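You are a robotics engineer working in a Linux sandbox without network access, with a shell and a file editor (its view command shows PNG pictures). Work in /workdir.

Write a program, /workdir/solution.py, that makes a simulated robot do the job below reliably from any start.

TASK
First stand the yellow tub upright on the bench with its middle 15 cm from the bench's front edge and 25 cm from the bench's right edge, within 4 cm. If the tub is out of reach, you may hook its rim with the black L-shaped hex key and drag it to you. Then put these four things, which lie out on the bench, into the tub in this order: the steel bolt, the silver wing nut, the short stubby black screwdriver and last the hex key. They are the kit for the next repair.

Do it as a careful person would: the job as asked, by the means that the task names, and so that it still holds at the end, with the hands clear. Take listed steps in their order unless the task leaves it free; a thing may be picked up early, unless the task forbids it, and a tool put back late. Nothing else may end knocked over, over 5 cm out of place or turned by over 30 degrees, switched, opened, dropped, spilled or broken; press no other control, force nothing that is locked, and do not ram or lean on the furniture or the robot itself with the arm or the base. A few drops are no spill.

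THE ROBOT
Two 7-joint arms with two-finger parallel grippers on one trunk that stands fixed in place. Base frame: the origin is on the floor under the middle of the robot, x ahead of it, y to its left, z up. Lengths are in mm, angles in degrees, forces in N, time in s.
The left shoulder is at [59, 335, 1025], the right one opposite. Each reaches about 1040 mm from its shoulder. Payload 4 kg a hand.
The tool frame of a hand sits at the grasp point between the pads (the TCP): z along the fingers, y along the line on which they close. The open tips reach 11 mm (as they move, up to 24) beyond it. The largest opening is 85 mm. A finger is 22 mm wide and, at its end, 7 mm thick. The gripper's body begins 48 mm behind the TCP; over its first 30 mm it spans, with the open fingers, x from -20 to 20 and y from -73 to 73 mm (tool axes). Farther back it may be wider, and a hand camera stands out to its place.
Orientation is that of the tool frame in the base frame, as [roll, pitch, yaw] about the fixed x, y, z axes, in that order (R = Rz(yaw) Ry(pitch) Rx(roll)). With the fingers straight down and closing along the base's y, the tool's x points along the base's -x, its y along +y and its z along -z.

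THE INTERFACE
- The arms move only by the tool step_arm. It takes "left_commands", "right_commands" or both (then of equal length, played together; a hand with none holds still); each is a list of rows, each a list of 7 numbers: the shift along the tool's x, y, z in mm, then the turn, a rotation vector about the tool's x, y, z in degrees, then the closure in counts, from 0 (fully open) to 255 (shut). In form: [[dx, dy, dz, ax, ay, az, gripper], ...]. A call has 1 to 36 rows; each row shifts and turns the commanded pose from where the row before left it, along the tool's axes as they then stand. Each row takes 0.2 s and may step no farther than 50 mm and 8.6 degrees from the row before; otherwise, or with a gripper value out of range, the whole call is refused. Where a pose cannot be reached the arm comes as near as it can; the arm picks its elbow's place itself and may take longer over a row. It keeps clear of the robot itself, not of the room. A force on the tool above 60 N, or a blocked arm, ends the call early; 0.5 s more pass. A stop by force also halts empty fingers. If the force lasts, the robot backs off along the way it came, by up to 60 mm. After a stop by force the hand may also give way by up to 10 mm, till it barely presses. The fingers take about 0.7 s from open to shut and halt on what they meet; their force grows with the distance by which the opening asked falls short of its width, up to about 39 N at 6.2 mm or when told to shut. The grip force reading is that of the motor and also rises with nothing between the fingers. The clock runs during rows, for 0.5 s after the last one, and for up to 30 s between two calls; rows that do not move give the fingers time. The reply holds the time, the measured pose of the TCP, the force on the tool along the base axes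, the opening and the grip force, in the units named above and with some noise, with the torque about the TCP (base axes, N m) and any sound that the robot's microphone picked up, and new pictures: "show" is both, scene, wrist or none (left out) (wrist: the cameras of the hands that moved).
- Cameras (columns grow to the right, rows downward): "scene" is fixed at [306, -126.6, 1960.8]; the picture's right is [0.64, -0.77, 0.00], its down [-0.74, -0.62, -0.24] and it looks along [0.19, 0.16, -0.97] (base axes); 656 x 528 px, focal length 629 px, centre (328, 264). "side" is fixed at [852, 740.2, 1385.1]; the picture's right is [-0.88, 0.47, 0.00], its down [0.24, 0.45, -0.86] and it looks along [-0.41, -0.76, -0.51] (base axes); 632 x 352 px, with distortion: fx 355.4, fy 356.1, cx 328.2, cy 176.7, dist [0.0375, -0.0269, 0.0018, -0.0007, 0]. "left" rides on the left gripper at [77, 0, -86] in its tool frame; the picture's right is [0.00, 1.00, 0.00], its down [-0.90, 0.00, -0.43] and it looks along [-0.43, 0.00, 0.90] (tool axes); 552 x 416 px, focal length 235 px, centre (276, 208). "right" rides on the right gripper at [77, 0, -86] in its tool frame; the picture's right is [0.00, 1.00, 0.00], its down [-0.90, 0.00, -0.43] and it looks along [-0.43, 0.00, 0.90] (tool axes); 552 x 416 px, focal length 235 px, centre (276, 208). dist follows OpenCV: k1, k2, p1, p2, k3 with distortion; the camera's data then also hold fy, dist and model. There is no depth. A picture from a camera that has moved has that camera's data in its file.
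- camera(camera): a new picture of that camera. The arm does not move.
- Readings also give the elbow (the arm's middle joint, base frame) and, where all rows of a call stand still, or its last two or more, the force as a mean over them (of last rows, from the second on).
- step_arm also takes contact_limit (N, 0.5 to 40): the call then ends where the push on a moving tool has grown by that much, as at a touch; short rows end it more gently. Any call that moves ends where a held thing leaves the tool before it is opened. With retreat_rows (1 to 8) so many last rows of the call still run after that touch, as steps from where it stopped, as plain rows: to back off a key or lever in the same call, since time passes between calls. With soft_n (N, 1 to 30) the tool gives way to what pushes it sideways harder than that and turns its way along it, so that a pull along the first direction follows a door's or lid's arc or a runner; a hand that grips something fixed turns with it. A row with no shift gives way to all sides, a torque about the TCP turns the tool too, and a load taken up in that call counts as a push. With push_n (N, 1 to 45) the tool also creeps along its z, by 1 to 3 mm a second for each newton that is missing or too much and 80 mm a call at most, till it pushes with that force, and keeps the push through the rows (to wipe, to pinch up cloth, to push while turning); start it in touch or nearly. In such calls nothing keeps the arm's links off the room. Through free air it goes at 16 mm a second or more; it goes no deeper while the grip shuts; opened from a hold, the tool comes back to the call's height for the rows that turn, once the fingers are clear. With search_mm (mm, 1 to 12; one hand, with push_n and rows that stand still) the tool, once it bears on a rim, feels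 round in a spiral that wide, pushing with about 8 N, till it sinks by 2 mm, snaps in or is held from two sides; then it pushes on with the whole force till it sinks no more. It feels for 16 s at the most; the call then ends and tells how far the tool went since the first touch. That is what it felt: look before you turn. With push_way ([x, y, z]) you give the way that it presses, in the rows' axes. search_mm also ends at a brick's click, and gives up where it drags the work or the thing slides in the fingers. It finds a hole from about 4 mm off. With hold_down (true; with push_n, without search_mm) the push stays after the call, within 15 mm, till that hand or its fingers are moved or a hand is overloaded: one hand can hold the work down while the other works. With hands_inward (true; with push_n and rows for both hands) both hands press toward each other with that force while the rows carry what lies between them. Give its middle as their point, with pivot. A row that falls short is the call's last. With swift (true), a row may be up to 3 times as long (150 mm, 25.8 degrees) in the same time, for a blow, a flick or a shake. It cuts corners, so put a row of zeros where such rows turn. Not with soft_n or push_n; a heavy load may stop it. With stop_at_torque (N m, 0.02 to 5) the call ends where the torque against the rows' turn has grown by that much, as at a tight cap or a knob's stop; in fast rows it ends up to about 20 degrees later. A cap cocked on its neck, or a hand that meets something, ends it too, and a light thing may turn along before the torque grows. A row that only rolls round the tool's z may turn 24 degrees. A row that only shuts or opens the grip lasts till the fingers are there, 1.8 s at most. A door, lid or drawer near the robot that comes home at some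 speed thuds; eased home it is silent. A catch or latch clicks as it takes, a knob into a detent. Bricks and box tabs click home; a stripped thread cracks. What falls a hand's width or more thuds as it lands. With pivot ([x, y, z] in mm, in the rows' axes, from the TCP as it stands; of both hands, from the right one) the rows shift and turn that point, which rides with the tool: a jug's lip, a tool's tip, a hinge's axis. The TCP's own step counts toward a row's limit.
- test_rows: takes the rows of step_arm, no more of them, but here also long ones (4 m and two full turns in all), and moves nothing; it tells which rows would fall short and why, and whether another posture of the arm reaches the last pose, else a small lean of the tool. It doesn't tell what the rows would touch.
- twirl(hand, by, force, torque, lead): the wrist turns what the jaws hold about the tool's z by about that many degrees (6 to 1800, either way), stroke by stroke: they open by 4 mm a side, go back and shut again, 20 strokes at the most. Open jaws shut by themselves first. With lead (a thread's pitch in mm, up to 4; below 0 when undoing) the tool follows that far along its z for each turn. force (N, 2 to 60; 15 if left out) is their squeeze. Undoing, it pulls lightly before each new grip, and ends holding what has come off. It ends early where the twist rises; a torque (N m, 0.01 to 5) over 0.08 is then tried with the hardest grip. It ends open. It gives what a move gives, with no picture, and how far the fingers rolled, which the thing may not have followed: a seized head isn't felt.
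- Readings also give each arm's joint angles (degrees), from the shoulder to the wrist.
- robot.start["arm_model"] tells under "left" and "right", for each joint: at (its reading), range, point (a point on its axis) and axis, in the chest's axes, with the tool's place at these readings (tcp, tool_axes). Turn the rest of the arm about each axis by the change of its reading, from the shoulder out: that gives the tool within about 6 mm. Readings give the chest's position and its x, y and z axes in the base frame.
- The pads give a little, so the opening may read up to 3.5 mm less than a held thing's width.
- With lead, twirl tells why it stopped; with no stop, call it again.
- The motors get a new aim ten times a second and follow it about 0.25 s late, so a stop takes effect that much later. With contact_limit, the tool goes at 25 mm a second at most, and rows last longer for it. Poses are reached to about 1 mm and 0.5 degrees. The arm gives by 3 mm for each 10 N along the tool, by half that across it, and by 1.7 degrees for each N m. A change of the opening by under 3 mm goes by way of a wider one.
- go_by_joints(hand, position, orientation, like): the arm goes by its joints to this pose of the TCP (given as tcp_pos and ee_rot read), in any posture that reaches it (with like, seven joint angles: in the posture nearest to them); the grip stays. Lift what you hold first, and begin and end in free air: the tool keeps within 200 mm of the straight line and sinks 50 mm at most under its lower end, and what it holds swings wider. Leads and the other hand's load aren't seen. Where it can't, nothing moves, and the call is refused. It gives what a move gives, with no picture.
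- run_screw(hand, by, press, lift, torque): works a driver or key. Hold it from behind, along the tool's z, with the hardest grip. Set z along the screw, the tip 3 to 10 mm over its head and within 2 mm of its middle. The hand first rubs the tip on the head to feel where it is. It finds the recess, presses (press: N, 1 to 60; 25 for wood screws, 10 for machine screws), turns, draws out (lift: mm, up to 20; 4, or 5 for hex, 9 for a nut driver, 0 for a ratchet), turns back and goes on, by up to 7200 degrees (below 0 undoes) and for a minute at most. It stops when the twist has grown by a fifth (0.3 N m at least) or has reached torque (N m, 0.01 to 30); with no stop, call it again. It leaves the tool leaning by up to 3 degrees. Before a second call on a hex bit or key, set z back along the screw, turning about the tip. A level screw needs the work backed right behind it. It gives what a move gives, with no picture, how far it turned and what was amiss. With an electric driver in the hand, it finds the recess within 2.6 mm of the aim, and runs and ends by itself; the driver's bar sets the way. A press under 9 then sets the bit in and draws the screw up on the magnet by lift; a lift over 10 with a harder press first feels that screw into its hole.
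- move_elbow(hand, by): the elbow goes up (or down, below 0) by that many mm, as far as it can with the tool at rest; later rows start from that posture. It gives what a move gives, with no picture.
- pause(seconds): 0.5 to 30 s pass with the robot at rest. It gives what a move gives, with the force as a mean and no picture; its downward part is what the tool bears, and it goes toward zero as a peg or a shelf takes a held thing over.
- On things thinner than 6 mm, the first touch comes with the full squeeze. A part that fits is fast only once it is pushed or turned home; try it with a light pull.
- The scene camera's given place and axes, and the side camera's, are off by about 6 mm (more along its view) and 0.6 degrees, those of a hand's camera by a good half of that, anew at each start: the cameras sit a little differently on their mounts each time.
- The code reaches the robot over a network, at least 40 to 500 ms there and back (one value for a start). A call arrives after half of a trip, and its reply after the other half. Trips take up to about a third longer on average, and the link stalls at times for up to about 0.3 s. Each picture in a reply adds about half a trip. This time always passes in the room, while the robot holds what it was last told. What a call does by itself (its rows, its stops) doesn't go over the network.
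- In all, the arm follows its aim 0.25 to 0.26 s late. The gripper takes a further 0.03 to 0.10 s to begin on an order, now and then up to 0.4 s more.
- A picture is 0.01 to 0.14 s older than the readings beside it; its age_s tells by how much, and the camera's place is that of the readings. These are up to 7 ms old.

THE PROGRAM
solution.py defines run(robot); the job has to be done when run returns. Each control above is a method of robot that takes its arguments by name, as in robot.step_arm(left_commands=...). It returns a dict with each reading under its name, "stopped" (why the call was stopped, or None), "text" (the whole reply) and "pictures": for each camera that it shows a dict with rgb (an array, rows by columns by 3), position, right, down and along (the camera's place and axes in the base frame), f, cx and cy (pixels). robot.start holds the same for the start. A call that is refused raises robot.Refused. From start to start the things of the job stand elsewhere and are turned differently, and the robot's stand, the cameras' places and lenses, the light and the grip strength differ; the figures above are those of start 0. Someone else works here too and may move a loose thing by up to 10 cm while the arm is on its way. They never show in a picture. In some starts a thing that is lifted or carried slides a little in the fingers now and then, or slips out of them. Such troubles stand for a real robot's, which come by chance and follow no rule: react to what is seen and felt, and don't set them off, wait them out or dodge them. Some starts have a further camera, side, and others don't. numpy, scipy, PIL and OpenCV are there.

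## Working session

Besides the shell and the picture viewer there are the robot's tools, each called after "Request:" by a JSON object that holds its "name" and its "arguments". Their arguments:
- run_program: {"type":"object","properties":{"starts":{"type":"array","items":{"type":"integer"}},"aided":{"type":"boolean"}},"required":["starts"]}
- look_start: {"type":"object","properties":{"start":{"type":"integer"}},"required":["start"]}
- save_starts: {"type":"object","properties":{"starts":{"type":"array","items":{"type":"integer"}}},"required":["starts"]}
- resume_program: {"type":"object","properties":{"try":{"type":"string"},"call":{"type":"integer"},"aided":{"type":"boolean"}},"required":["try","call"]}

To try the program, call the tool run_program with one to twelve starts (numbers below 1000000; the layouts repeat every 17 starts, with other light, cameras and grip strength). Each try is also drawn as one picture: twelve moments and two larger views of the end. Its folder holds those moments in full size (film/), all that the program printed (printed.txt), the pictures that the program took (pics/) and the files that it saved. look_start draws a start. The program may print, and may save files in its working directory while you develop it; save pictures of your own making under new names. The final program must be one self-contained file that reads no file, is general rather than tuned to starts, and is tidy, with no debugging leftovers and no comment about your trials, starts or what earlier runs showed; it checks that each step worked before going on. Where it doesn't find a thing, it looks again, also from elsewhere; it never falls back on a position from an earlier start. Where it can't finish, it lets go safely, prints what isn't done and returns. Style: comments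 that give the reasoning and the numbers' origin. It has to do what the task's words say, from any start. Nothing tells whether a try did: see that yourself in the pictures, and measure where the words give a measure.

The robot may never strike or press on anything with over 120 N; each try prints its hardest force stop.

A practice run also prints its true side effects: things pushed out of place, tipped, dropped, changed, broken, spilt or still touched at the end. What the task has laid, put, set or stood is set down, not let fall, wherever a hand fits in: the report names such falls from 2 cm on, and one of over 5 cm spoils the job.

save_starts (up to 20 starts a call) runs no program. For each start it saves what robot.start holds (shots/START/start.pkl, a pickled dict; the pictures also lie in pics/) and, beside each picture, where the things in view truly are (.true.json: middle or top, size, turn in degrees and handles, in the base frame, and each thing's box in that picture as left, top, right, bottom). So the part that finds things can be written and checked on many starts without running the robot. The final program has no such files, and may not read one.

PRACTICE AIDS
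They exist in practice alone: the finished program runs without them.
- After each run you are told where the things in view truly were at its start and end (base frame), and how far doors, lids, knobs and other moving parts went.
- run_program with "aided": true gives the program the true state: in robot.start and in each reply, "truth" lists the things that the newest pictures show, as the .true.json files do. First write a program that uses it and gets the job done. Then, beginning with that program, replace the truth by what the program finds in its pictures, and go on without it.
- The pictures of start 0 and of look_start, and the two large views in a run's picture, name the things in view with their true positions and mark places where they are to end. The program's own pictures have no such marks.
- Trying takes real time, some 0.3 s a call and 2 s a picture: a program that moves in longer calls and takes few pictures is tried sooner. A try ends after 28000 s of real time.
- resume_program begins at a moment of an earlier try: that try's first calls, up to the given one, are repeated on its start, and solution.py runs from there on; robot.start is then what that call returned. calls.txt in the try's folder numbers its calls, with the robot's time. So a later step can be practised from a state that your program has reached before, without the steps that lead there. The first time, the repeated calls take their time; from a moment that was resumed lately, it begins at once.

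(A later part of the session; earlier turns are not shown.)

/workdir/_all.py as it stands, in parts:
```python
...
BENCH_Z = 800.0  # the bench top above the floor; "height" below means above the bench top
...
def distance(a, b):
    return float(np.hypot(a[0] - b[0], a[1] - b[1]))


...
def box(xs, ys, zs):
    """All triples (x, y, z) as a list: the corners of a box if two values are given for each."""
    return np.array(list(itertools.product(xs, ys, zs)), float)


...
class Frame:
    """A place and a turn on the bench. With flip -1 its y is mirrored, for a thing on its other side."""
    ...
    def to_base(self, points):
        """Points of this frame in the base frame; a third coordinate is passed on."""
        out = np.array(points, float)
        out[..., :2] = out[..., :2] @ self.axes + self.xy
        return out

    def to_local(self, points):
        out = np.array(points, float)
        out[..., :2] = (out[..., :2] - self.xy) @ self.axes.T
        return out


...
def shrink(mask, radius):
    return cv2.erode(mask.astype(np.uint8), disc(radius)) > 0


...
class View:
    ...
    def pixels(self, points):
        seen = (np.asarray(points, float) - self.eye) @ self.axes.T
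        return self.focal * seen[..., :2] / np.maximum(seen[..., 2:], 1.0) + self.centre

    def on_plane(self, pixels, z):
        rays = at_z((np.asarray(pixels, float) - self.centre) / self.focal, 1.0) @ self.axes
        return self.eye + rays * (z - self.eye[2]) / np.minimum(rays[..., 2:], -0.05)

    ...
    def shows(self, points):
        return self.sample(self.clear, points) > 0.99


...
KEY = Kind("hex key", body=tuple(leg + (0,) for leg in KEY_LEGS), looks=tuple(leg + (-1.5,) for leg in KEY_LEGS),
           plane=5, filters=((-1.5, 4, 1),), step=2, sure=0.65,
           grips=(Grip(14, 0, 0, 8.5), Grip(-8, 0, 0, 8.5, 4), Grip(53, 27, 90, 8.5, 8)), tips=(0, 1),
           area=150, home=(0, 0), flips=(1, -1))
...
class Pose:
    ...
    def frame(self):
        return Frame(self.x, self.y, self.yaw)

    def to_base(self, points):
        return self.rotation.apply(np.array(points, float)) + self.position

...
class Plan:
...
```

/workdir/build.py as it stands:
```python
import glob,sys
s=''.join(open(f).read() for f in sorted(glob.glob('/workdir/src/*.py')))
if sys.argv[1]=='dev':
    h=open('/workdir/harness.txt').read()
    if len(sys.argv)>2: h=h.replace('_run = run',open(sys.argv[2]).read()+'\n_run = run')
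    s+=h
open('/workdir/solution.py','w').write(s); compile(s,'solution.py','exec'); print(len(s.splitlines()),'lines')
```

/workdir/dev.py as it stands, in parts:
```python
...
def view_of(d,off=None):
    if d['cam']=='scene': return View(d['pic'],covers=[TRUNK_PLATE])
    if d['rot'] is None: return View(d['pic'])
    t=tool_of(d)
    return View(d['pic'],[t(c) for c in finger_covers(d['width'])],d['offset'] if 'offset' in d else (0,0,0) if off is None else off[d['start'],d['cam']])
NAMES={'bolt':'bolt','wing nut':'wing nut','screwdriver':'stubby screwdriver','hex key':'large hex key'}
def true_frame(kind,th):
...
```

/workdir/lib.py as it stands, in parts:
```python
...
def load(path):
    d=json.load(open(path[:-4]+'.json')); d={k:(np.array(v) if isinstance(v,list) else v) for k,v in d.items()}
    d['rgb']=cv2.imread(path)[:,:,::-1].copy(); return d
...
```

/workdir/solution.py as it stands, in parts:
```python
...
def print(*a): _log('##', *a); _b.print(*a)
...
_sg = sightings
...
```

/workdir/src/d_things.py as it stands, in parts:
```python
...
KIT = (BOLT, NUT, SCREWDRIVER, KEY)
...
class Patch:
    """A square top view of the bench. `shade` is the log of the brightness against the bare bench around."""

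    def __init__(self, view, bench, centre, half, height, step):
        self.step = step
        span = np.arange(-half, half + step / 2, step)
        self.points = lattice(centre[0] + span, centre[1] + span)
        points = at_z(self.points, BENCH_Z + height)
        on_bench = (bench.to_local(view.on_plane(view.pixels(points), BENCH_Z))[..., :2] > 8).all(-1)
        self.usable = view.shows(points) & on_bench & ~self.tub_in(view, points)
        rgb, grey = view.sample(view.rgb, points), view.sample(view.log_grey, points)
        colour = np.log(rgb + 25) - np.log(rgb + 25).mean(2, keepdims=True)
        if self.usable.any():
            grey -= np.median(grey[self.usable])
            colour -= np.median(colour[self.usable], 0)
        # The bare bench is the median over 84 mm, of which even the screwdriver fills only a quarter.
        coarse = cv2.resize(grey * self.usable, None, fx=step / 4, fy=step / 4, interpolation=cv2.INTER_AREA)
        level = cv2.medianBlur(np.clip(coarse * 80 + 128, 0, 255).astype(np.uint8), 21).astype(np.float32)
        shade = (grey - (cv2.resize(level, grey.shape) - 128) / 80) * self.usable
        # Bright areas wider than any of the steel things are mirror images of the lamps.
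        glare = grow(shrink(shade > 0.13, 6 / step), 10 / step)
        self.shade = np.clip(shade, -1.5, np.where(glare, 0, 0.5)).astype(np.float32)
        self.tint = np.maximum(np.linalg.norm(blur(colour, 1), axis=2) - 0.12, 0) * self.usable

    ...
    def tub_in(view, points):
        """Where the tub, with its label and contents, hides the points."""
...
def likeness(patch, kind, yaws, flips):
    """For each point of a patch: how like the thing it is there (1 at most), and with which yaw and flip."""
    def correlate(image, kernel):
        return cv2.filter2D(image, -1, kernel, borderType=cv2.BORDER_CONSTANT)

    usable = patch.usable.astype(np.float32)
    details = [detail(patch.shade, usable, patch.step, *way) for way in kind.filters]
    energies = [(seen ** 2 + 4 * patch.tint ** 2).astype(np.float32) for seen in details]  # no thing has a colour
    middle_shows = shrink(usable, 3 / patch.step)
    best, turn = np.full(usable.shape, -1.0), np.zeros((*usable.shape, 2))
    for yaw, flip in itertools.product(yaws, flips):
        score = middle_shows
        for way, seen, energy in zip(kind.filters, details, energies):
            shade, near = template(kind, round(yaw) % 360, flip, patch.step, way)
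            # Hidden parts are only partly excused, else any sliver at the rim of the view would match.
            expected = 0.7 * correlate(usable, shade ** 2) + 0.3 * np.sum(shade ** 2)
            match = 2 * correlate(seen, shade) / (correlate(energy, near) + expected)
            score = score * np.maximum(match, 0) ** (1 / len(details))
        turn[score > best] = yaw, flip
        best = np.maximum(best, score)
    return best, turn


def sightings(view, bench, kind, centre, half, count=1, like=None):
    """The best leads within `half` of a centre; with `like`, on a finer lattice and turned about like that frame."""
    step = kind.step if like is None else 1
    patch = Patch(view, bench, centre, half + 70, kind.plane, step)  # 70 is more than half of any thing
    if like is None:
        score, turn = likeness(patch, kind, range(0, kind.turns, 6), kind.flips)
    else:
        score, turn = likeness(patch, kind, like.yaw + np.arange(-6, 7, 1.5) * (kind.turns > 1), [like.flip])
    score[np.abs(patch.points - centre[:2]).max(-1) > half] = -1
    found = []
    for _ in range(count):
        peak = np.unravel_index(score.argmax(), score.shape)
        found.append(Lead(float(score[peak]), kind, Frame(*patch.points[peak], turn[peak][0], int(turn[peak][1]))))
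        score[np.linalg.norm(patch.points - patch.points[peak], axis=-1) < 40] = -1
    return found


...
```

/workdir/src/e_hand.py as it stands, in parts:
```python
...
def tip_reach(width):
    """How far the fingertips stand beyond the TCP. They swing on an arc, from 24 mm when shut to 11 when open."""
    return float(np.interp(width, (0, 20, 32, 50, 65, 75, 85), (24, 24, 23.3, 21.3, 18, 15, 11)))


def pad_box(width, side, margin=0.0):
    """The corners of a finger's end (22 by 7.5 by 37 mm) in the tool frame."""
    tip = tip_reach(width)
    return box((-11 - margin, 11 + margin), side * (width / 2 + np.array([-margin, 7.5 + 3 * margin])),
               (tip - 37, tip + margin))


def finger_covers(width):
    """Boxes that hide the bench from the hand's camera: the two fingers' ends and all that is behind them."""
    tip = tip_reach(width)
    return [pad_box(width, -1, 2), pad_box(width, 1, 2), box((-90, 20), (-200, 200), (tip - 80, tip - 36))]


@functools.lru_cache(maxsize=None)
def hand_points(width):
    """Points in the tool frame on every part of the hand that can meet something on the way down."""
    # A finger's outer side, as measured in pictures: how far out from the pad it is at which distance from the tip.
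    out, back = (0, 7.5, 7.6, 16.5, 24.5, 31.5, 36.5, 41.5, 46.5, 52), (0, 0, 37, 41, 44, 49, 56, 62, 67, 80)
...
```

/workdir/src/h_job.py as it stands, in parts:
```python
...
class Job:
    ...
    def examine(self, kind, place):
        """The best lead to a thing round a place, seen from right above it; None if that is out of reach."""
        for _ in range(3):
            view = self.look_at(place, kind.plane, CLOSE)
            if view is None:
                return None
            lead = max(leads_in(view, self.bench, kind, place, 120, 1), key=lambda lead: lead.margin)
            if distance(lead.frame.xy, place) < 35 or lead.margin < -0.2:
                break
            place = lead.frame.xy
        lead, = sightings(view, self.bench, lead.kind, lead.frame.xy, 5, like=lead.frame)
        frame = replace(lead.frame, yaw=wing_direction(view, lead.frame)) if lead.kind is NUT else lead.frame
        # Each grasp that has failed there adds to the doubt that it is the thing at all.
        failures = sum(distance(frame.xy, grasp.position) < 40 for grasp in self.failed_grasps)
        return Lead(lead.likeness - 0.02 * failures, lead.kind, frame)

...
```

View /workdir/v/a.png

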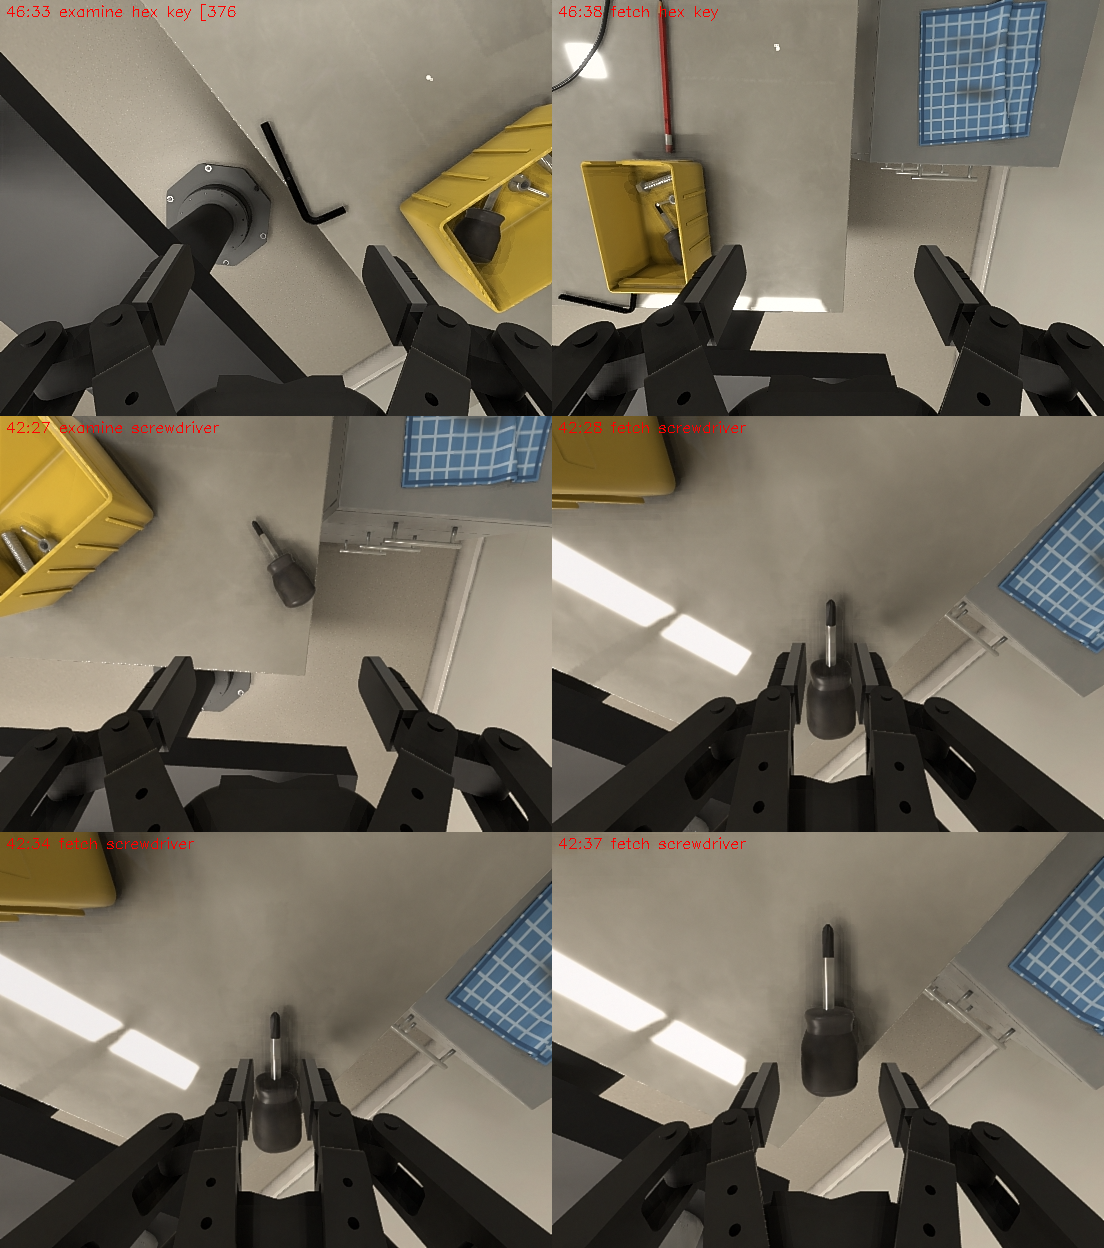

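```bash
cd /workdir && python3 - <<'E'
p='src/d_things.py'; s=open(p).read()
old='''        on_bench = (bench.to_local(view.on_plane(view.pixels(points), BENCH_Z))[..., :2] > 8).all(-1)
        self.usable = view.shows(points) & on_bench & ~self.tub_in(view, points)
'''
new='''        visible = view.shows(points) & ~self.tub_in(view, points)
        # The edges are known to 4 mm. What shows beyond them is ignored, but a thing may lie right at one.
        behind = view.on_plane(view.pixels(points), BENCH_Z)[..., :2]
        self.usable = visible & (bench.to_local(behind).min(-1) > 5)
        self.may_be_middle = shrink(visible, 3 / step) & (bench.to_local(self.points).min(-1) > -5)
'''
assert old in s; s=s.replace(old,new)
s=s.replace("    middle_shows = shrink(usable, 3 / patch.step)\n","").replace("score = middle_shows","score = patch.may_be_middle")
open(p,'w').write(s)
E
cat dev.py; cat > t30.py <<'E'
# regression: scores in examine / low-look pictures and in survey pictures of real runs
import sys,re,pickle
from dev import *
for run in sys.argv[1:]:
    D=pickle.load(open(run+'/data.pkl','rb')); L=open(run+'/log.txt').read()
    m=re.findall(r'refine_corner.*=> \[F\((-?\d+),(-?\d+),(-?\d+)\)',L)[-1]; bench=Frame(*map(float,m))
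    out=[]
    for m in re.finditer(r'pic (\d+) (\w+)\n((?:.*sight.*\n)+)',L):
        d=D[int(m[1])]
        if d['cam']=='scene': continue
        v=view_of(d)
        name=re.search(r'sight ([a-z ]+) (\d+) \[(\S+)',m[3]); kind={k.name:k for k in KIT}[name[1]]
        t=d['truth'].get(NAMES[kind.name]) if isinstance(NAMES,dict) else None
        f=true_frame(kind,t)
        if bench.to_local(f.xy).min()>70: continue
        l=sightings(v,bench,kind,f.xy,30)[0]; l2=sightings(v,bench,kind,l.frame.xy,5,like=l.frame)[0]
        out.append(f"{m[1]}:{kind.name[:3]}{name[2]} old {name[3]} new {l.likeness:.2f}/{l2.likeness:.2f} err {distance(l2.frame.xy,f.xy):.1f} edge {bench.to_local(f.xy).min():.0f}")
    print(run,*out,sep='\n   ')
E
```

```text
import glob,pickle,json,numpy as np,cv2,time,sys,re
import lib
_src=''.join(open(f).read() for f in sorted(glob.glob('/workdir/src/*.py')))
open('/workdir/_all.py','w').write(_src)
exec(compile(_src,'/workdir/_all.py','exec'))
def shot(s):
    d=pickle.load(open(f'/workdir/shots/{s}/start.pkl','rb')); th={}
    for f in glob.glob(f'/workdir/shots/{s}/pics/*.true.json'):
        for t in json.load(open(f))['things']:
            if t.get('centre') and t['centre'][2]>980: continue
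            th.setdefault(t['name'],t)
    return d,th
CORNERS=[(310,-300)]*3+[(360,-300)]*2+[(410,-300),(410,-250),(360,-350),(360,-350),(360,-300),(410,-300),(310,-300),(360,-350),(410,-300),(360,-250),(360,-350),(78,-502)]
def true_bench(s): return Frame(*CORNERS[s%17],-45 if s%17==16 else 0)
def tool_of(d):
    R=Rotation.from_euler('xyz',d['rot'],degrees=True); p=np.array(d['tcp'])
    return lambda q: R.apply(np.array(q,float))+p
def view_of(d,off=None):
    if d['cam']=='scene': return View(d['pic'],covers=[TRUNK_PLATE])
    if d['rot'] is None: return View(d['pic'])
    t=tool_of(d)
    return View(d['pic'],[t(c) for c in finger_covers(d['width'])],d['offset'] if 'offset' in d else (0,0,0) if off is None else off[d['start'],d['cam']])
NAMES={'bolt':'bolt','wing nut':'wing nut','screwdriver':'stubby screwdriver','hex key':'large hex key'}
def true_frame(kind,th):
    t=th.get(NAMES[kind.name])
    if t is None: return None
    f=Frame(*t['centre'][:2],t['yaw'])
    if kind is KEY:
        side=int(np.sign((np.array(t['handles'][0][:2])-t['centre'][:2])@unit(t['yaw']+90)))
        f=Frame(*f.to_base([0,17.5*side]),t['yaw'],-side)
    return f
```

```bash
cd /workdir && python3 t30.py runs/016_start42 runs/016_start43 runs/016_start46 runs/015_start35 runs/015_start37 runs/015_start41 2>&1 | cut -c1-150
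```

```text
Traceback (most recent call last):
  File "/workdir/t30.py", line 15, in <module>
    if bench.to_local(f.xy).min()>70: continue
                      ^^^^
AttributeError: 'NoneType' object has no attribute 'xy'
```

```bash
cd /workdir && sed -i 's/if bench.to_local(f.xy).min()>70: continue/if f is None or bench.to_local(f.xy).min()>70 or not v.shows(at_z(f.xy[None,None],810)).all(): continue/' t30.py && python3 t30.py runs/016_start42 runs/016_start43 runs/016_start46 runs/015_start35 runs/015_start37 runs/015_start41 2>&1 | cut -c1-150
```

```text
runs/016_start42
runs/016_start43
runs/016_start46
runs/015_start35
runs/015_start37
runs/015_start41
```

```bash
cd /workdir && python3 - <<'E'
import pickle
D=pickle.load(open('runs/016_start46/data.pkl','rb'))
d=D[33]; print(d.keys(), list(d['truth'].keys()), d['truth'].get('large hex key'))
E
grep -n "refine_corner" runs/016_start46/log.txt
```

```text
dict_keys(['label', 'time', 'cam', 'pic', 'truth', 'width', 'tcp', 'rot', 'offset']) ['parts tub', 'bolt', 'wing nut', 'stubby screwdriver', 'large hex key', 'fan plug', 'fan lock ring', 'notebook', 'heater lead', 'pencil', 'nut', 'marker pen', 'fan lead', 'steel parts dish', 'fan rotor', 'cooling fan', 'heater plug', 'heater lock ring', 'thermostat', 'supply lead', 'unit button', 'room thermometer', 'sensor housing', 'sensor cap', 'power button', 'settings button', 'down arrow button', 'relay board'] {'name': 'large hex key', 'centre': [384.0, 32.0, 804.0], 'size': [114.0, 43.0, 7.0], 'yaw': -104.0, 'tilt': 0, 'foot_top_z': [800.0, 807.0], 'handles': [[370.0, 47.0, 804.0]]}
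15:  31.8   refine_corner [. .] F(354,-358,0) => [F(364,-352,0) 126] 
20:  55.3   refine_corner [6] F(364,-352,0) => [F(364,-352,0) 105] 
```

```bash
cd /workdir && sed -i "s/f=true_frame(kind,t)/f=true_frame(kind,d['truth'])/" t30.py && python3 t30.py runs/016_start42 runs/016_start43 runs/016_start46 runs/015_start35 runs/015_start37 runs/015_start41 2>&1 | cut -c1-150
```

```text
runs/016_start42
   23:scr120 old 0.65 new 0.66/0.73 err 2.8 edge 54
   24:scr5 old 0.00 new 0.61/0.65 err 4.1 edge 38
   26:scr120 old 0.69 new 0.68/0.72 err 2.2 edge 38
   27:scr120 old 0.75 new 0.75/0.74 err 2.1 edge 38
   30:scr120 old 0.74 new 0.74/0.74 err 1.1 edge 38
   33:scr120 old 0.74 new 0.73/0.74 err 1.1 edge 38
   36:scr120 old 0.74 new 0.73/0.74 err 1.1 edge 38
   37:scr5 old 0.66 new 0.64/0.67 err 2.2 edge 38
runs/016_start43
   18:win120 old 0.88 new 0.88/0.88 err 0.0 edge 37
   19:win5 old 0.76 new 0.75/0.75 err 1.4 edge 37
   23:scr120 old 0.75 new 0.77/0.77 err 1.1 edge 45
   24:scr5 old 0.20 new 0.74/0.76 err 1.1 edge 69
   26:scr120 old 0.72 new 0.71/0.72 err 1.6 edge 69
   27:scr120 old 0.71 new 0.70/0.73 err 2.1 edge 69
   28:scr5 old 0.39 new 0.40/0.40 err 7.4 edge 69
runs/016_start46
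   23:scr120 old 0.69 new 0.69/0.72 err 1.5 edge 56
   33:hex120 old 0.55 new 0.67/0.70 err 2.2 edge 3
   53:hex120 old 0.58 new 0.74/0.76 err 1.4 edge 3
runs/015_start35
runs/015_start37
   23:win120 old 0.88 new 0.88/0.88 err 1.0 edge 47
   24:win5 old 0.73 new 0.76/0.76 err 1.0 edge 47
   28:scr120 old 0.72 new 0.70/0.71 err 3.5 edge 35
   29:scr5 old 0.68 new 0.65/0.68 err 1.4 edge 35
runs/015_start41
   18:win120 old 0.75 new 0.74/0.74 err 1.0 edge 30
   19:win5 old 0.66 new 0.63/0.62 err 0.0 edge 30
   23:scr120 old 0.79 new 0.80/0.79 err 2.5 edge 43
   24:scr5 old 0.73 new 0.73/0.73 err 1.1 edge 43
```

```bash
cd /workdir && python3 - <<'E'
p='src/e_hand.py'; s=open(p).read()
old=s[s.index('def finger_covers'):s.index('@functools.lru_cache(maxsize=None)\ndef hand_points')]
new='''def finger_covers(width):
    """Outlines of what hides the bench from the hand's camera: the gripper's body, the fingers' ends and their links."""
    covers = [box((-90, 24), (-200, 200), (-70, -44))]
    for side in (-1, 1):
        knuckle = box((-90, 20), (side * (width / 2 - 2), side * 200), [tip_reach(width) - 36])
        covers += [pad_box(width, side, 2), np.vstack([knuckle, box((-90, 20), [0], [-60])])]
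    return covers


'''
open(p,'w').write(s.replace(old,new))
E
cat > t31.py <<'E'
from dev import *
ims=[]
for a in sys.argv[1:]:
    run,idx=a.split(':'); D=pickle.load(open('runs/'+run+'/data.pkl','rb'))
    for i in map(int,idx.split(',')):
        v=view_of(D[i]); im=v.rgb.copy(); im[v.clear==0]=im[v.clear==0]*0.8+(50,0,0); ims.append(im[200:,:,::-1])
cv2.imwrite('v/a.png',np.vstack([np.hstack(ims[i:i+2]) for i in range(0,len(ims),2)]))
E
python3 t31.py 016_start42:27,28,37,39 016_start43:19,16
```

```text
[ WARN:0@1.149] global loadsave.cpp:1063 imwrite_ Unsupported depth image for selected encoder is fallbacked to CV_8U.
```

View /workdir/v/a.png

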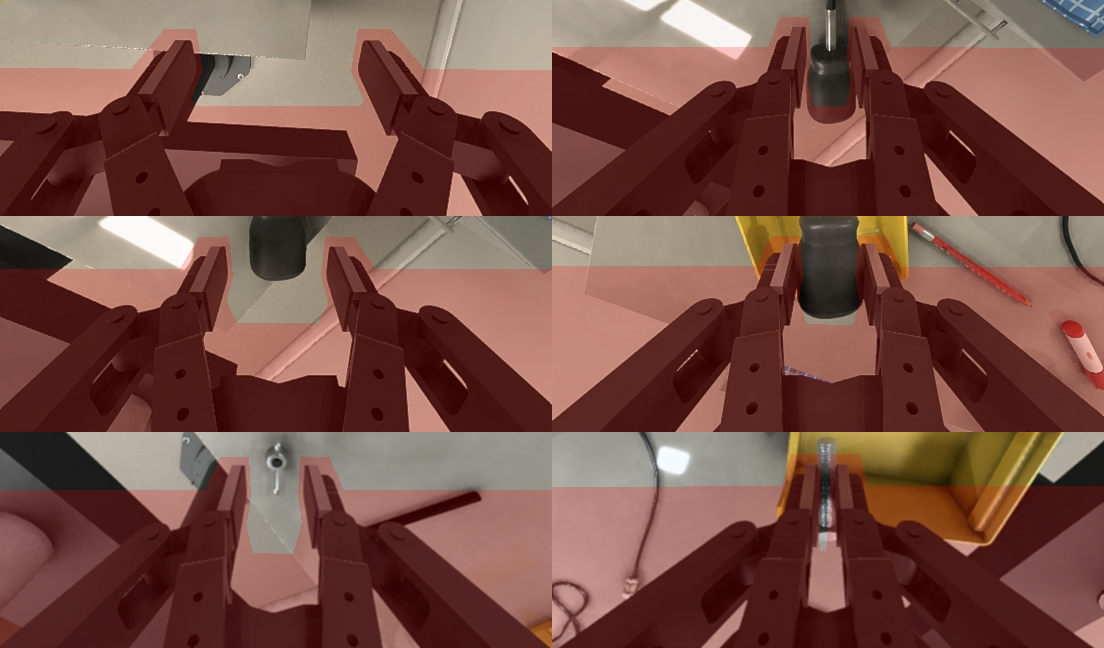

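```bash
cd /workdir && cat > t30.py <<'E'
# regression: low-look scores in real runs (here / nearby), with the true shift
import sys,re,pickle
from dev import *
for run in sys.argv[1:]:
    D=pickle.load(open(run+'/data.pkl','rb')); L=open(run+'/log.txt').read()
    m=re.findall(r'refine_corner.*=> \[F\((-?\d+),(-?\d+),(-?\d+)\)',L)[-1]; bench=Frame(*map(float,m))
    out=[]
    for m in re.finditer(r'plan_fetch ([a-z ]+) F\((-?\d+),(-?\d+),(-?\d+)(,m)?\) => Plan(?:.*\n)+?.*pic (\d+) (\w+)\n.*sight [a-z ]+ 5 \[(\S+)',L):
        d=D[int(m[6])]; v=view_of(d); kind={k.name:k for k in KIT}[m[1]]; th=Frame(float(m[2]),float(m[3]),float(m[4]),-1 if m[5] else 1)
        a,b=(sightings(v,bench,kind,th.xy,h,like=th)[0].likeness for h in (5,100))
        t=d['truth'][NAMES[kind.name]]; c=th.to_base([0,17.5]) if kind is KEY else th.xy
        out.append(f"{kind.name[:3]} {m[8]}>{a:.2f}/{b:.2f}"+(f" MOVED {distance(c,t['centre']):.0f}" if distance(c,t['centre'])>8 else ''))
    print(run[-7:],*out,sep='; ')
E
python3 t30.py runs/015* runs/016* 2>&1
```

```text
start35; bol 0.56>0.61/0.60; win 0.02>0.03/0.23 MOVED 85; win 0.68>0.70/0.70; scr 0.41>0.59/0.59; hex 0.84>0.90/0.90
start36; bol 0.75>0.78/0.78; win 0.71>0.72/0.72; scr 0.71>0.72/0.72; hex 0.45>0.93/0.92
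start37; bol 0.61>0.66/0.66; win 0.73>0.75/0.75; scr 0.68>0.66/0.66; hex 0.87>0.89/0.89
start38; bol 0.60>0.56/0.60; win 0.68>0.67/0.67; scr 0.00>0.08/0.73 MOVED 61; scr 0.54>0.55/0.55; hex 0.83>0.83/0.83
start39; bol 0.79>0.62/0.62; win 0.69>0.68/0.68; scr 0.68>0.66/0.66; hex 0.84>0.84/0.84
start41; bol 0.61>0.62/0.62; win 0.66>0.63/0.62; scr 0.73>0.73/0.73; scr 0.73>0.68/0.68; hex 0.84>0.87/0.87
start42; bol 0.72>0.71/0.70; win 0.60>0.57/0.57; scr 0.00>0.00/0.64 MOVED 85; scr 0.00>0.58/0.57; scr 0.00>0.57/0.56; scr 0.00>0.57/0.56; scr 0.66>0.65/0.64; hex 0.75>0.77/0.77
start43; bol 0.69>0.60/0.58; win 0.76>0.74/0.74; scr 0.20>0.16/0.52 MOVED 84; scr 0.39>0.58/0.58; hex 0.85>0.84/0.84
start44; bol 0.57>0.57/0.57; win 0.05>0.05/0.74 MOVED 93; win 0.63>0.65/0.66; scr 0.37>0.57/0.57; hex 0.77>0.84/0.84
start45; bol 0.61>0.60/0.60; bol 0.71>0.64/0.64; win 0.70>0.69/0.69; scr 0.35>0.58/0.58; hex 0.85>0.86/0.86; hex 0.86>0.87/0.86
start46; bol 0.80>0.71/0.68; win 0.70>0.69/0.69; scr 0.00>0.00/0.43 MOVED 62; scr 0.41>0.58/0.58
start47; bol 0.60>0.67/0.68; bol 0.61>0.67/0.67; bol 0.69>0.66/0.66; bol 0.71>0.65/0.65; win 0.56>0.56/0.55; scr 0.69>0.70/0.70; hex 0.83>0.83/0.83; hex 0.85>0.92/0.92
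```

```bash
cd /workdir && cat > t32.py <<'E'
from dev import *
import dev
D=pickle.load(open('runs/016_start46/data.pkl','rb'))
for i in (33,53):
    v=view_of(D[i]); f=true_frame(KEY,D[i]['truth'])
    for x in (335,345,355,360,364,368,371):
        b=Frame(x,-352,0); l=sightings(v,b,KEY,f.xy,40)[0]; l2=sightings(v,b,KEY,l.frame.xy,5,like=l.frame)[0]
        print(i,x,f'{l.likeness:.2f} {l2.likeness:.2f}',l2.frame,f)
E
python3 t32.py | sed 's/np.float64//g;s/\.[0-9]\{4,\}//g'; grep -h "refine_corner \[6\]" runs/01[1-6]*/log.txt | sed 's/.*=> //' | tr '\n' ' '
```

```text
33 335 0.71 0.83 Frame(x=(367), y=(36), yaw=(256.5), flip=1) Frame(x=(367), y=(36), yaw=-104.0, flip=1)
33 345 0.71 0.82 Frame(x=(367), y=(36), yaw=(256.5), flip=1) Frame(x=(367), y=(36), yaw=-104.0, flip=1)
33 355 0.74 0.80 Frame(x=(367), y=(35), yaw=(256.5), flip=1) Frame(x=(367), y=(36), yaw=-104.0, flip=1)
33 360 0.70 0.75 Frame(x=(368), y=(35), yaw=(258.0), flip=1) Frame(x=(367), y=(36), yaw=-104.0, flip=1)
33 364 0.67 0.70 Frame(x=(368), y=(34), yaw=(258.0), flip=1) Frame(x=(367), y=(36), yaw=-104.0, flip=1)
33 368 0.65 0.64 Frame(x=(368), y=(35), yaw=(256.5), flip=1) Frame(x=(367), y=(36), yaw=-104.0, flip=1)
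33 371 0.59 0.59 Frame(x=(368), y=(35), yaw=(256.5), flip=1) Frame(x=(367), y=(36), yaw=-104.0, flip=1)
53 335 0.76 0.86 Frame(x=(367), y=(37), yaw=(256.5), flip=1) Frame(x=(367), y=(36), yaw=-104.0, flip=1)
53 345 0.76 0.86 Frame(x=(367), y=(37), yaw=(256.5), flip=1) Frame(x=(367), y=(36), yaw=-104.0, flip=1)
53 355 0.77 0.84 Frame(x=(368), y=(36), yaw=(258.0), flip=1) Frame(x=(367), y=(36), yaw=-104.0, flip=1)
53 360 0.76 0.80 Frame(x=(368), y=(36), yaw=(258.0), flip=1) Frame(x=(367), y=(36), yaw=-104.0, flip=1)
53 364 0.74 0.76 Frame(x=(368), y=(37), yaw=(256.5), flip=1) Frame(x=(367), y=(36), yaw=-104.0, flip=1)
53 368 0.69 0.70 Frame(x=(368), y=(37), yaw=(256.5), flip=1) Frame(x=(367), y=(36), yaw=-104.0, flip=1)
53 371 0.62 0.63 Frame(x=(368), y=(37), yaw=(256.5), flip=1) Frame(x=(367), y=(36), yaw=-104.0, flip=1)
[F(410,-298,-0) 106]  [F(359,-299,0) 90]  [F(308,-297,-0) 101]  [F(311,-305,0) 55]  [F(361,-302,0) 91]  [F(359,-300,0) 74]  [F(412,-297,0) 83]  [F(356,-348,-0) 99]  [F(361,-349,0) 110]  [F(360,-299,0) 96]  [F(411,-298,0) 90]  [F(313,-299,0) 91]  [F(364,-352,0) 105]  [F(410,-299,0) 95]  
```

```bash
cd /workdir && python3 - <<'E'
p='src/d_things.py'; s=open(p).read()
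def rep(a,b):
    global s
    assert s.count(a)==1,(a,s.count(a)); s=s.replace(a,b)
rep('''    """A square top view of the bench. `shade` is the log of the brightness against the bare bench around."""

    def __init__(self, view, bench, centre, half, height, step):''','''    """A square top view of the bench. `shade` is the log of the brightness against the bare bench around.

    What shows less than `inset` inside the bench's edges is ignored; they are known to 4 mm.
    """

    def __init__(self, view, bench, centre, half, height, step, inset=5):''')
rep('''        # The edges are known to 4 mm. What shows beyond them is ignored, but a thing may lie right at one.
''','')
rep('.min(-1) > 5)\n        self.may','.min(-1) > inset)\n        self.may')
rep('count=1, like=None):','count=1, like=None, inset=5):')
rep('kind.plane, step)  # 70','kind.plane, step, inset)  # 70')
open(p,'w').write(s)
p='src/h_job.py'; s=open(p).read()
rep('''        lead, = sightings(view, self.bench, lead.kind, lead.frame.xy, 5, like=lead.frame)
''','''        # A thing at the very edge shows best with the floor beyond taken in, unless something dark stands there.
        fits = [sightings(view, self.bench, lead.kind, lead.frame.xy, 5, 1, lead.frame, inset)[0] for inset in (5, -25)]
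        lead = max(fits, key=lambda fit: fit.likeness)
''')
open(p,'w').write(s)
p='harness.txt'; s=open(p).read()
rep('''def sightings(view, bench, kind, centre, half, count=1, like=None):
    r = _sg(view, bench, kind, centre, half, count, like)''','''def sightings(view, bench, kind, centre, half, count=1, like=None, inset=5):
    r = _sg(view, bench, kind, centre, half, count, like, inset)''')
open(p,'w').write(s)
E
python3 build.py dev
```

```text
1523 lines
```

Request:
{"name": "run_program", "arguments": {"starts": [40,48,49,50,51,63], "aided": true}}

```text
start 40: the program ran to its end; ended at 362 s after 147 calls; force stops 0; side effects: none; picture: runs/017_start40/film.png
truly, at the start (base frame, mm): parts tub middle [848.0, -176.0, 835.0], turned 89.0 degrees; bolt middle [693.0, -77.0, 809.0], turned -58.0 degrees; wing nut middle [517.0, 276.0, 810.0], turned -107.0 degrees; stubby screwdriver middle [515.0, -149.0, 816.0], turned 80.0 degrees; large hex key middle [630.0, 249.0, 804.0], turned -164.0 degrees
truly, at the end (base frame, mm): parts tub middle [547.0, 8.0, 835.0], turned 70.0 degrees; bolt middle [595.0, -11.0, 813.0], turned 69.0 degrees; wing nut middle [568.0, 1.0, 814.0], turned 88.0 degrees; stubby screwdriver middle [529.0, 7.0, 822.0], turned -3.0 degrees; large hex key middle [549.0, 1.0, 821.0], turned 126.0 degrees
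truly, parts that move: fan lock ring turns from 0 (shut) to 360 (open) degrees: 360 at the start, 360 to 360 on the way, 360 at the end; fan rotor turns from 0 (shut) to 360 (open) degrees: -0 at the start, -0 to -0 on the way, -0 at the end; bottom right small parts cabinet drawer slides from 0 (shut) to 125 (open) mm: 0 at the start, 0 to 0 on the way, 0 at the end; third right small parts cabinet drawer slides from 0 (shut) to 125 (open) mm: 0 at the start, 0 to 0 on the way, 0 at the end; second right small parts cabinet drawer slides from 0 (shut) to 125 (open) mm: 0 at the start, 0 to 0 on the way, 0 at the end; heater lock ring turns from 0 (shut) to 360 (open) degrees: 0 at the start, 0 to 0 on the way, 0 at the end; sensor housing slides from 0 (shut) to 0 (open) mm: 0 at the start, 0 to 0 on the way, 0 at the end; unit button slides from 0 (shut) to 2 (open) mm: -0 at the start, -0 to -0 on the way, -0 at the end
The bolt is in the tub.
The wing nut is in the tub.
The screwdriver is in the tub.
Looking again, because the load slipped out of the fingers.
The hex key is in the tub.
The tub stands at its place with the kit in it.

start 48: the program ran to its end; ended at 302 s after 128 calls; force stops 0; side effects: none; picture: runs/017_start48/film.png
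truly, at the start (base frame, mm): parts tub middle [780.0, -176.0, 835.0], turned 54.0 degrees; bolt middle [660.0, -34.0, 809.0], turned 33.0 degrees; wing nut middle [569.0, 250.0, 810.0], turned 42.0 degrees; stubby screwdriver middle [504.0, -194.0, 816.0], turned -51.0 degrees; large hex key middle [501.0, 363.0, 804.0], turned -124.0 degrees; fan plug middle [666.0, 314.0, 807.0], turned 11.0 degrees; fan lock ring middle [665.0, 325.0, 808.0], turned to 360.0 degrees (shut 0.0, open 360.0)
truly, at the end (base frame, mm): parts tub middle [512.0, 3.0, 835.0], turned 159.0 degrees; bolt middle [526.0, 54.0, 813.0], turned -22.0 degrees; wing nut middle [526.0, 23.0, 816.0], turned -24.0 degrees; stubby screwdriver middle [495.0, -11.0, 820.0], turned 40.0 degrees; large hex key middle [510.0, 0.0, 814.0], turned 69.0 degrees
truly, parts that move: fan lock ring turns from 0 (shut) to 360 (open) degrees: 360 at the start, 360 to 360 on the way, 360 at the end; fan rotor turns from 0 (shut) to 360 (open) degrees: -0 at the start, -0 to -0 on the way, -0 at the end; bottom third small parts cabinet drawer slides from 0 (shut) to 125 (open) mm: 0 at the start, 0 to 0 on the way, 0 at the end; settings button slides from 0 (shut) to 1 (open) mm: -0 at the start, -0 to -0 on the way, -0 at the end; unit button slides from 0 (shut) to 2 (open) mm: -0 at the start, -0 to -0 on the way, -0 at the end; heater lock ring turns from 0 (shut) to 360 (open) degrees: 0 at the start, 0 to 0 on the way, 0 at the end; power button slides from 0 (shut) to 1 (open) mm: -0 at the start, -0 to -0 on the way, -0 at the end; down arrow button slides from 0 (shut) to 1 (open) mm: -0 at the start, -0 to -0 on the way, -0 at the end
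The bolt is in the tub.
The wing nut is in the tub.
The screwdriver is in the tub.
The hex key is in the tub.
The tub stands at its place with the kit in it.

start 49: the program ran to its end; ended at 406 s after 177 calls; force stops 0; side effects: none; picture: runs/017_start49/film.png
truly, at the start (base frame, mm): parts tub middle [768.0, -230.0, 835.0], turned -90.0 degrees; bolt middle [408.0, -67.0, 809.0], turned 91.0 degrees; wing nut middle [581.0, 174.0, 810.0], turned -150.0 degrees; stubby screwdriver middle [471.0, -292.0, 816.0], turned -62.0 degrees; large hex key middle [441.0, 203.0, 804.0], turned -140.0 degrees; fan plug middle [666.0, 214.0, 807.0], turned 11.0 degrees; fan lock ring middle [665.0, 225.0, 808.0], turned to 360.0 degrees (shut 0.0, open 360.0); pencil middle [708.0, -112.0, 804.0], turned -4.0 degrees
truly, at the end (base frame, mm): parts tub middle [523.0, -104.0, 835.0], turned -10.0 degrees; bolt middle [508.0, -159.0, 813.0], turned 7.0 degrees; wing nut middle [506.0, -129.0, 814.0], turned 169.0 degrees; stubby screwdriver middle [531.0, -89.0, 822.0], turned -122.0 degrees; large hex key middle [524.0, -94.0, 809.0], turned -88.0 degrees; heater lead middle [695.0, 572.0, 805.0]
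truly, parts that move: fan lock ring turns from 0 (shut) to 360 (open) degrees: 360 at the start, 360 to 360 on the way, 360 at the end; fan rotor turns from 0 (shut) to 360 (open) degrees: -0 at the start, -0 to -0 on the way, -0 at the end; heater lock ring turns from 0 (shut) to 360 (open) degrees: 0 at the start, 0 to 0 on the way, 0 at the end; unit button slides from 0 (shut) to 2 (open) mm: -0 at the start, -0 to -0 on the way, -0 at the end; sensor housing slides from 0 (shut) to 0 (open) mm: 0 at the start, 0 to 0 on the way, 0 at the end; power button slides from 0 (shut) to 1 (open) mm: -0 at the start, -0 to -0 on the way, -0 at the end; settings button slides from 0 (shut) to 1 (open) mm: -0 at the start, -0 to -0 on the way, -0 at the end; down arrow button slides from 0 (shut) to 1 (open) mm: -0 at the start, -0 to -0 on the way, -0 at the end
The bolt is in the tub.
The wing nut is in the tub.
Looking again, because the load slipped out of the fingers.
The screwdriver is in the tub.
Looking again, because the load slipped out of the fingers.
The hex key is in the tub.
The tub stands at its place with the kit in it.

start 50: the program ran to its end; ended at 270 s after 128 calls; force stops 0; side effects: none; picture: runs/017_start50/film.png
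truly, at the start (base frame, mm): parts tub middle [513.0, -767.0, 835.0], turned -135.0 degrees; bolt middle [492.0, -383.0, 809.0], turned -127.0 degrees; wing nut middle [571.0, -336.0, 810.0], turned 135.0 degrees; stubby screwdriver middle [336.0, -644.0, 816.0], turned -89.0 degrees; large hex key middle [553.0, -150.0, 804.0], turned 157.0 degrees; pencil middle [554.0, -641.0, 804.0], turned -49.0 degrees; fan lead middle [636.0, -540.0, 802.0]; third right small parts cabinet drawer middle [792.0, -785.0, 1102.0], slid to 0.0 (shut 0.0, open 125.0); bottom right small parts cabinet drawer middle [792.0, -785.0, 1029.0], slid to 0.0 (shut 0.0, open 125.0); second right small parts cabinet drawer middle [792.0, -785.0, 1175.0], slid to 0.0 (shut 0.0, open 125.0); fan rotor middle [789.0, -575.0, 856.0], turned to -0.0 degrees (shut 0.0, open 360.0); top right small parts cabinet drawer middle [792.0, -785.0, 1248.0], slid to 0.0 (shut 0.0, open 125.0); cooling fan middle [789.0, -576.0, 851.0], turned 175.0 degrees; third third small parts cabinet drawer middle [860.0, -716.0, 1102.0], slid to 0.0 (shut 0.0, open 125.0); marker pen middle [683.0, -810.0, 809.0], turned -65.0 degrees
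truly, at the end (base frame, mm): parts tub middle [351.0, -427.0, 835.0], turned -166.0 degrees; bolt middle [337.0, -374.0, 813.0], turned -167.0 degrees; wing nut middle [341.0, -387.0, 811.0], turned -165.0 degrees; stubby screwdriver middle [344.0, -439.0, 820.0], turned 75.0 degrees; large hex key middle [347.0, -426.0, 813.0], turned 108.0 degrees; pencil middle [554.0, -641.0, 804.0], turned -49.0 degrees; fan lead middle [636.0, -540.0, 802.0]
truly, parts that move: third right small parts cabinet drawer slides from 0 (shut) to 125 (open) mm: 0 at the start, 0 to 0 on the way, 0 at the end; bottom right small parts cabinet drawer slides from 0 (shut) to 125 (open) mm: 0 at the start, 0 to 0 on the way, 0 at the end; second right small parts cabinet drawer slides from 0 (shut) to 125 (open) mm: 0 at the start, 0 to 0 on the way, 0 at the end; fan rotor turns from 0 (shut) to 360 (open) degrees: -0 at the start, -0 to -0 on the way, -0 at the end; top right small parts cabinet drawer slides from 0 (shut) to 125 (open) mm: 0 at the start, 0 to 0 on the way, 0 at the end; third third small parts cabinet drawer slides from 0 (shut) to 125 (open) mm: 0 at the start, 0 to 0 on the way, 0 at the end; fan lock ring turns from 0 (shut) to 360 (open) degrees: 360 at the start, 360 to 360 on the way, 360 at the end; bottom third small parts cabinet drawer slides from 0 (shut) to 125 (open) mm: 0 at the start, 0 to 0 on the way, 0 at the end
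The bolt is in the tub.
Looking again, because the load slipped out of the fingers.
The wing nut is in the tub.
The screwdriver is in the tub.
The hex key is in the tub.
The tub stands at its place with the kit in it.

start 51: the program ran to its end; ended at 457 s after 218 calls; force stops 0; side effects: none; picture: runs/017_start51/film.png
truly, at the start (base frame, mm): parts tub middle [706.0, -206.0, 835.0], turned -101.0 degrees; bolt middle [344.0, 210.0, 809.0], turned -111.0 degrees; wing nut middle [595.0, 372.0, 810.0], turned 156.0 degrees; stubby screwdriver middle [344.0, -206.0, 816.0], turned 133.0 degrees; large hex key middle [479.0, 158.0, 804.0], turned -4.0 degrees
truly, at the end (base frame, mm): parts tub middle [458.0, -50.0, 835.0], turned -90.0 degrees; bolt middle [406.0, -48.0, 813.0], turned -117.0 degrees; wing nut middle [435.0, -66.0, 809.0], turned 92.0 degrees; stubby screwdriver middle [476.0, -45.0, 820.0], turned -152.0 degrees; large hex key middle [449.0, -44.0, 816.0], turned -38.0 degrees; power button middle [663.0, 523.0, 855.0], slid to -0.0 (shut 0.0, open 1.0); heater lead middle [645.0, 622.0, 805.0]; settings button middle [678.0, 523.0, 855.0], slid to -0.0 (shut 0.0, open 1.0); thermostat middle [670.0, 550.0, 828.0], turned -90.0 degrees; heater plug middle [664.0, 487.0, 832.0], turned 104.0 degrees
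truly, parts that move: power button slides from 0 (shut) to 1 (open) mm: -0 at the start, -0 to -0 on the way, -0 at the end; settings button slides from 0 (shut) to 1 (open) mm: -0 at the start, -0 to -0 on the way, -0 at the end; fan rotor turns from 0 (shut) to 360 (open) degrees: -0 at the start, -0 to -0 on the way, -0 at the end; fan lock ring turns from 0 (shut) to 360 (open) degrees: 360 at the start, 360 to 360 on the way, 360 at the end; sensor housing slides from 0 (shut) to 0 (open) mm: 0 at the start, 0 to 0 on the way, 0 at the end; unit button slides from 0 (shut) to 2 (open) mm: -0 at the start, -0 to -0 on the way, -0 at the end; heater lock ring turns from 0 (shut) to 360 (open) degrees: 0 at the start, 0 to 0 on the way, 0 at the end; down arrow button slides from 0 (shut) to 1 (open) mm: -0 at the start, -0 to -0 on the way, -0 at the end
Looking again, because the load slipped out of the fingers.
The bolt is in the tub.
Looking again, because the load slipped out of the fingers.
Looking again, because the load slipped out of the fingers.
The wing nut is in the tub.
The screwdriver is in the tub.
Looking again, because the load slipped out of the fingers.
The hex key is in the tub.
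The tub stands at its place with the kit in it.

start 63: the program ran to its end; ended at 379 s after 160 calls; force stops 0; side effects: none; picture: runs/017_start63/film.png
truly, at the start (base frame, mm): parts tub middle [731.0, -211.0, 835.0], turned 89.0 degrees; bolt middle [621.0, 83.0, 809.0], turned -100.0 degrees; wing nut middle [467.0, 203.0, 810.0], turned -70.0 degrees; stubby screwdriver middle [452.0, -296.0, 816.0], turned 20.0 degrees; large hex key middle [384.0, 32.0, 804.0], turned -104.0 degrees
truly, at the end (base frame, mm): parts tub middle [517.0, -99.0, 835.0], turned 130.0 degrees; bolt middle [554.0, -61.0, 813.0], turned -42.0 degrees; wing nut middle [540.0, -86.0, 814.0], turned -39.0 degrees; stubby screwdriver middle [499.0, -105.0, 820.0], turned 10.0 degrees; large hex key middle [507.0, -109.0, 809.0], turned 54.0 degrees
truly, parts that move: fan rotor turns from 0 (shut) to 360 (open) degrees: -0 at the start, -0 to -0 on the way, -0 at the end; fan lock ring turns from 0 (shut) to 360 (open) degrees: 360 at the start, 360 to 360 on the way, 360 at the end; bottom third small parts cabinet drawer slides from 0 (shut) to 125 (open) mm: 0 at the start, 0 to 0 on the way, 0 at the end; bottom second small parts cabinet drawer slides from 0 (shut) to 125 (open) mm: 0 at the start, 0 to 0 on the way, 0 at the end; heater lock ring turns from 0 (shut) to 360 (open) degrees: 0 at the start, 0 to 0 on the way, 0 at the end; power button slides from 0 (shut) to 1 (open) mm: -0 at the start, -0 to -0 on the way, -0 at the end; settings button slides from 0 (shut) to 1 (open) mm: -0 at the start, -0 to -0 on the way, -0 at the end; down arrow button slides from 0 (shut) to 1 (open) mm: -0 at the start, -0 to -0 on the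 way, -0 at the end
The bolt is in the tub.
The wing nut is in the tub.
The screwdriver is in the tub.
Looking again, because the hex key is no longer where it was.
The hex key is in the tub.
The tub stands at its place with the kit in it.
```

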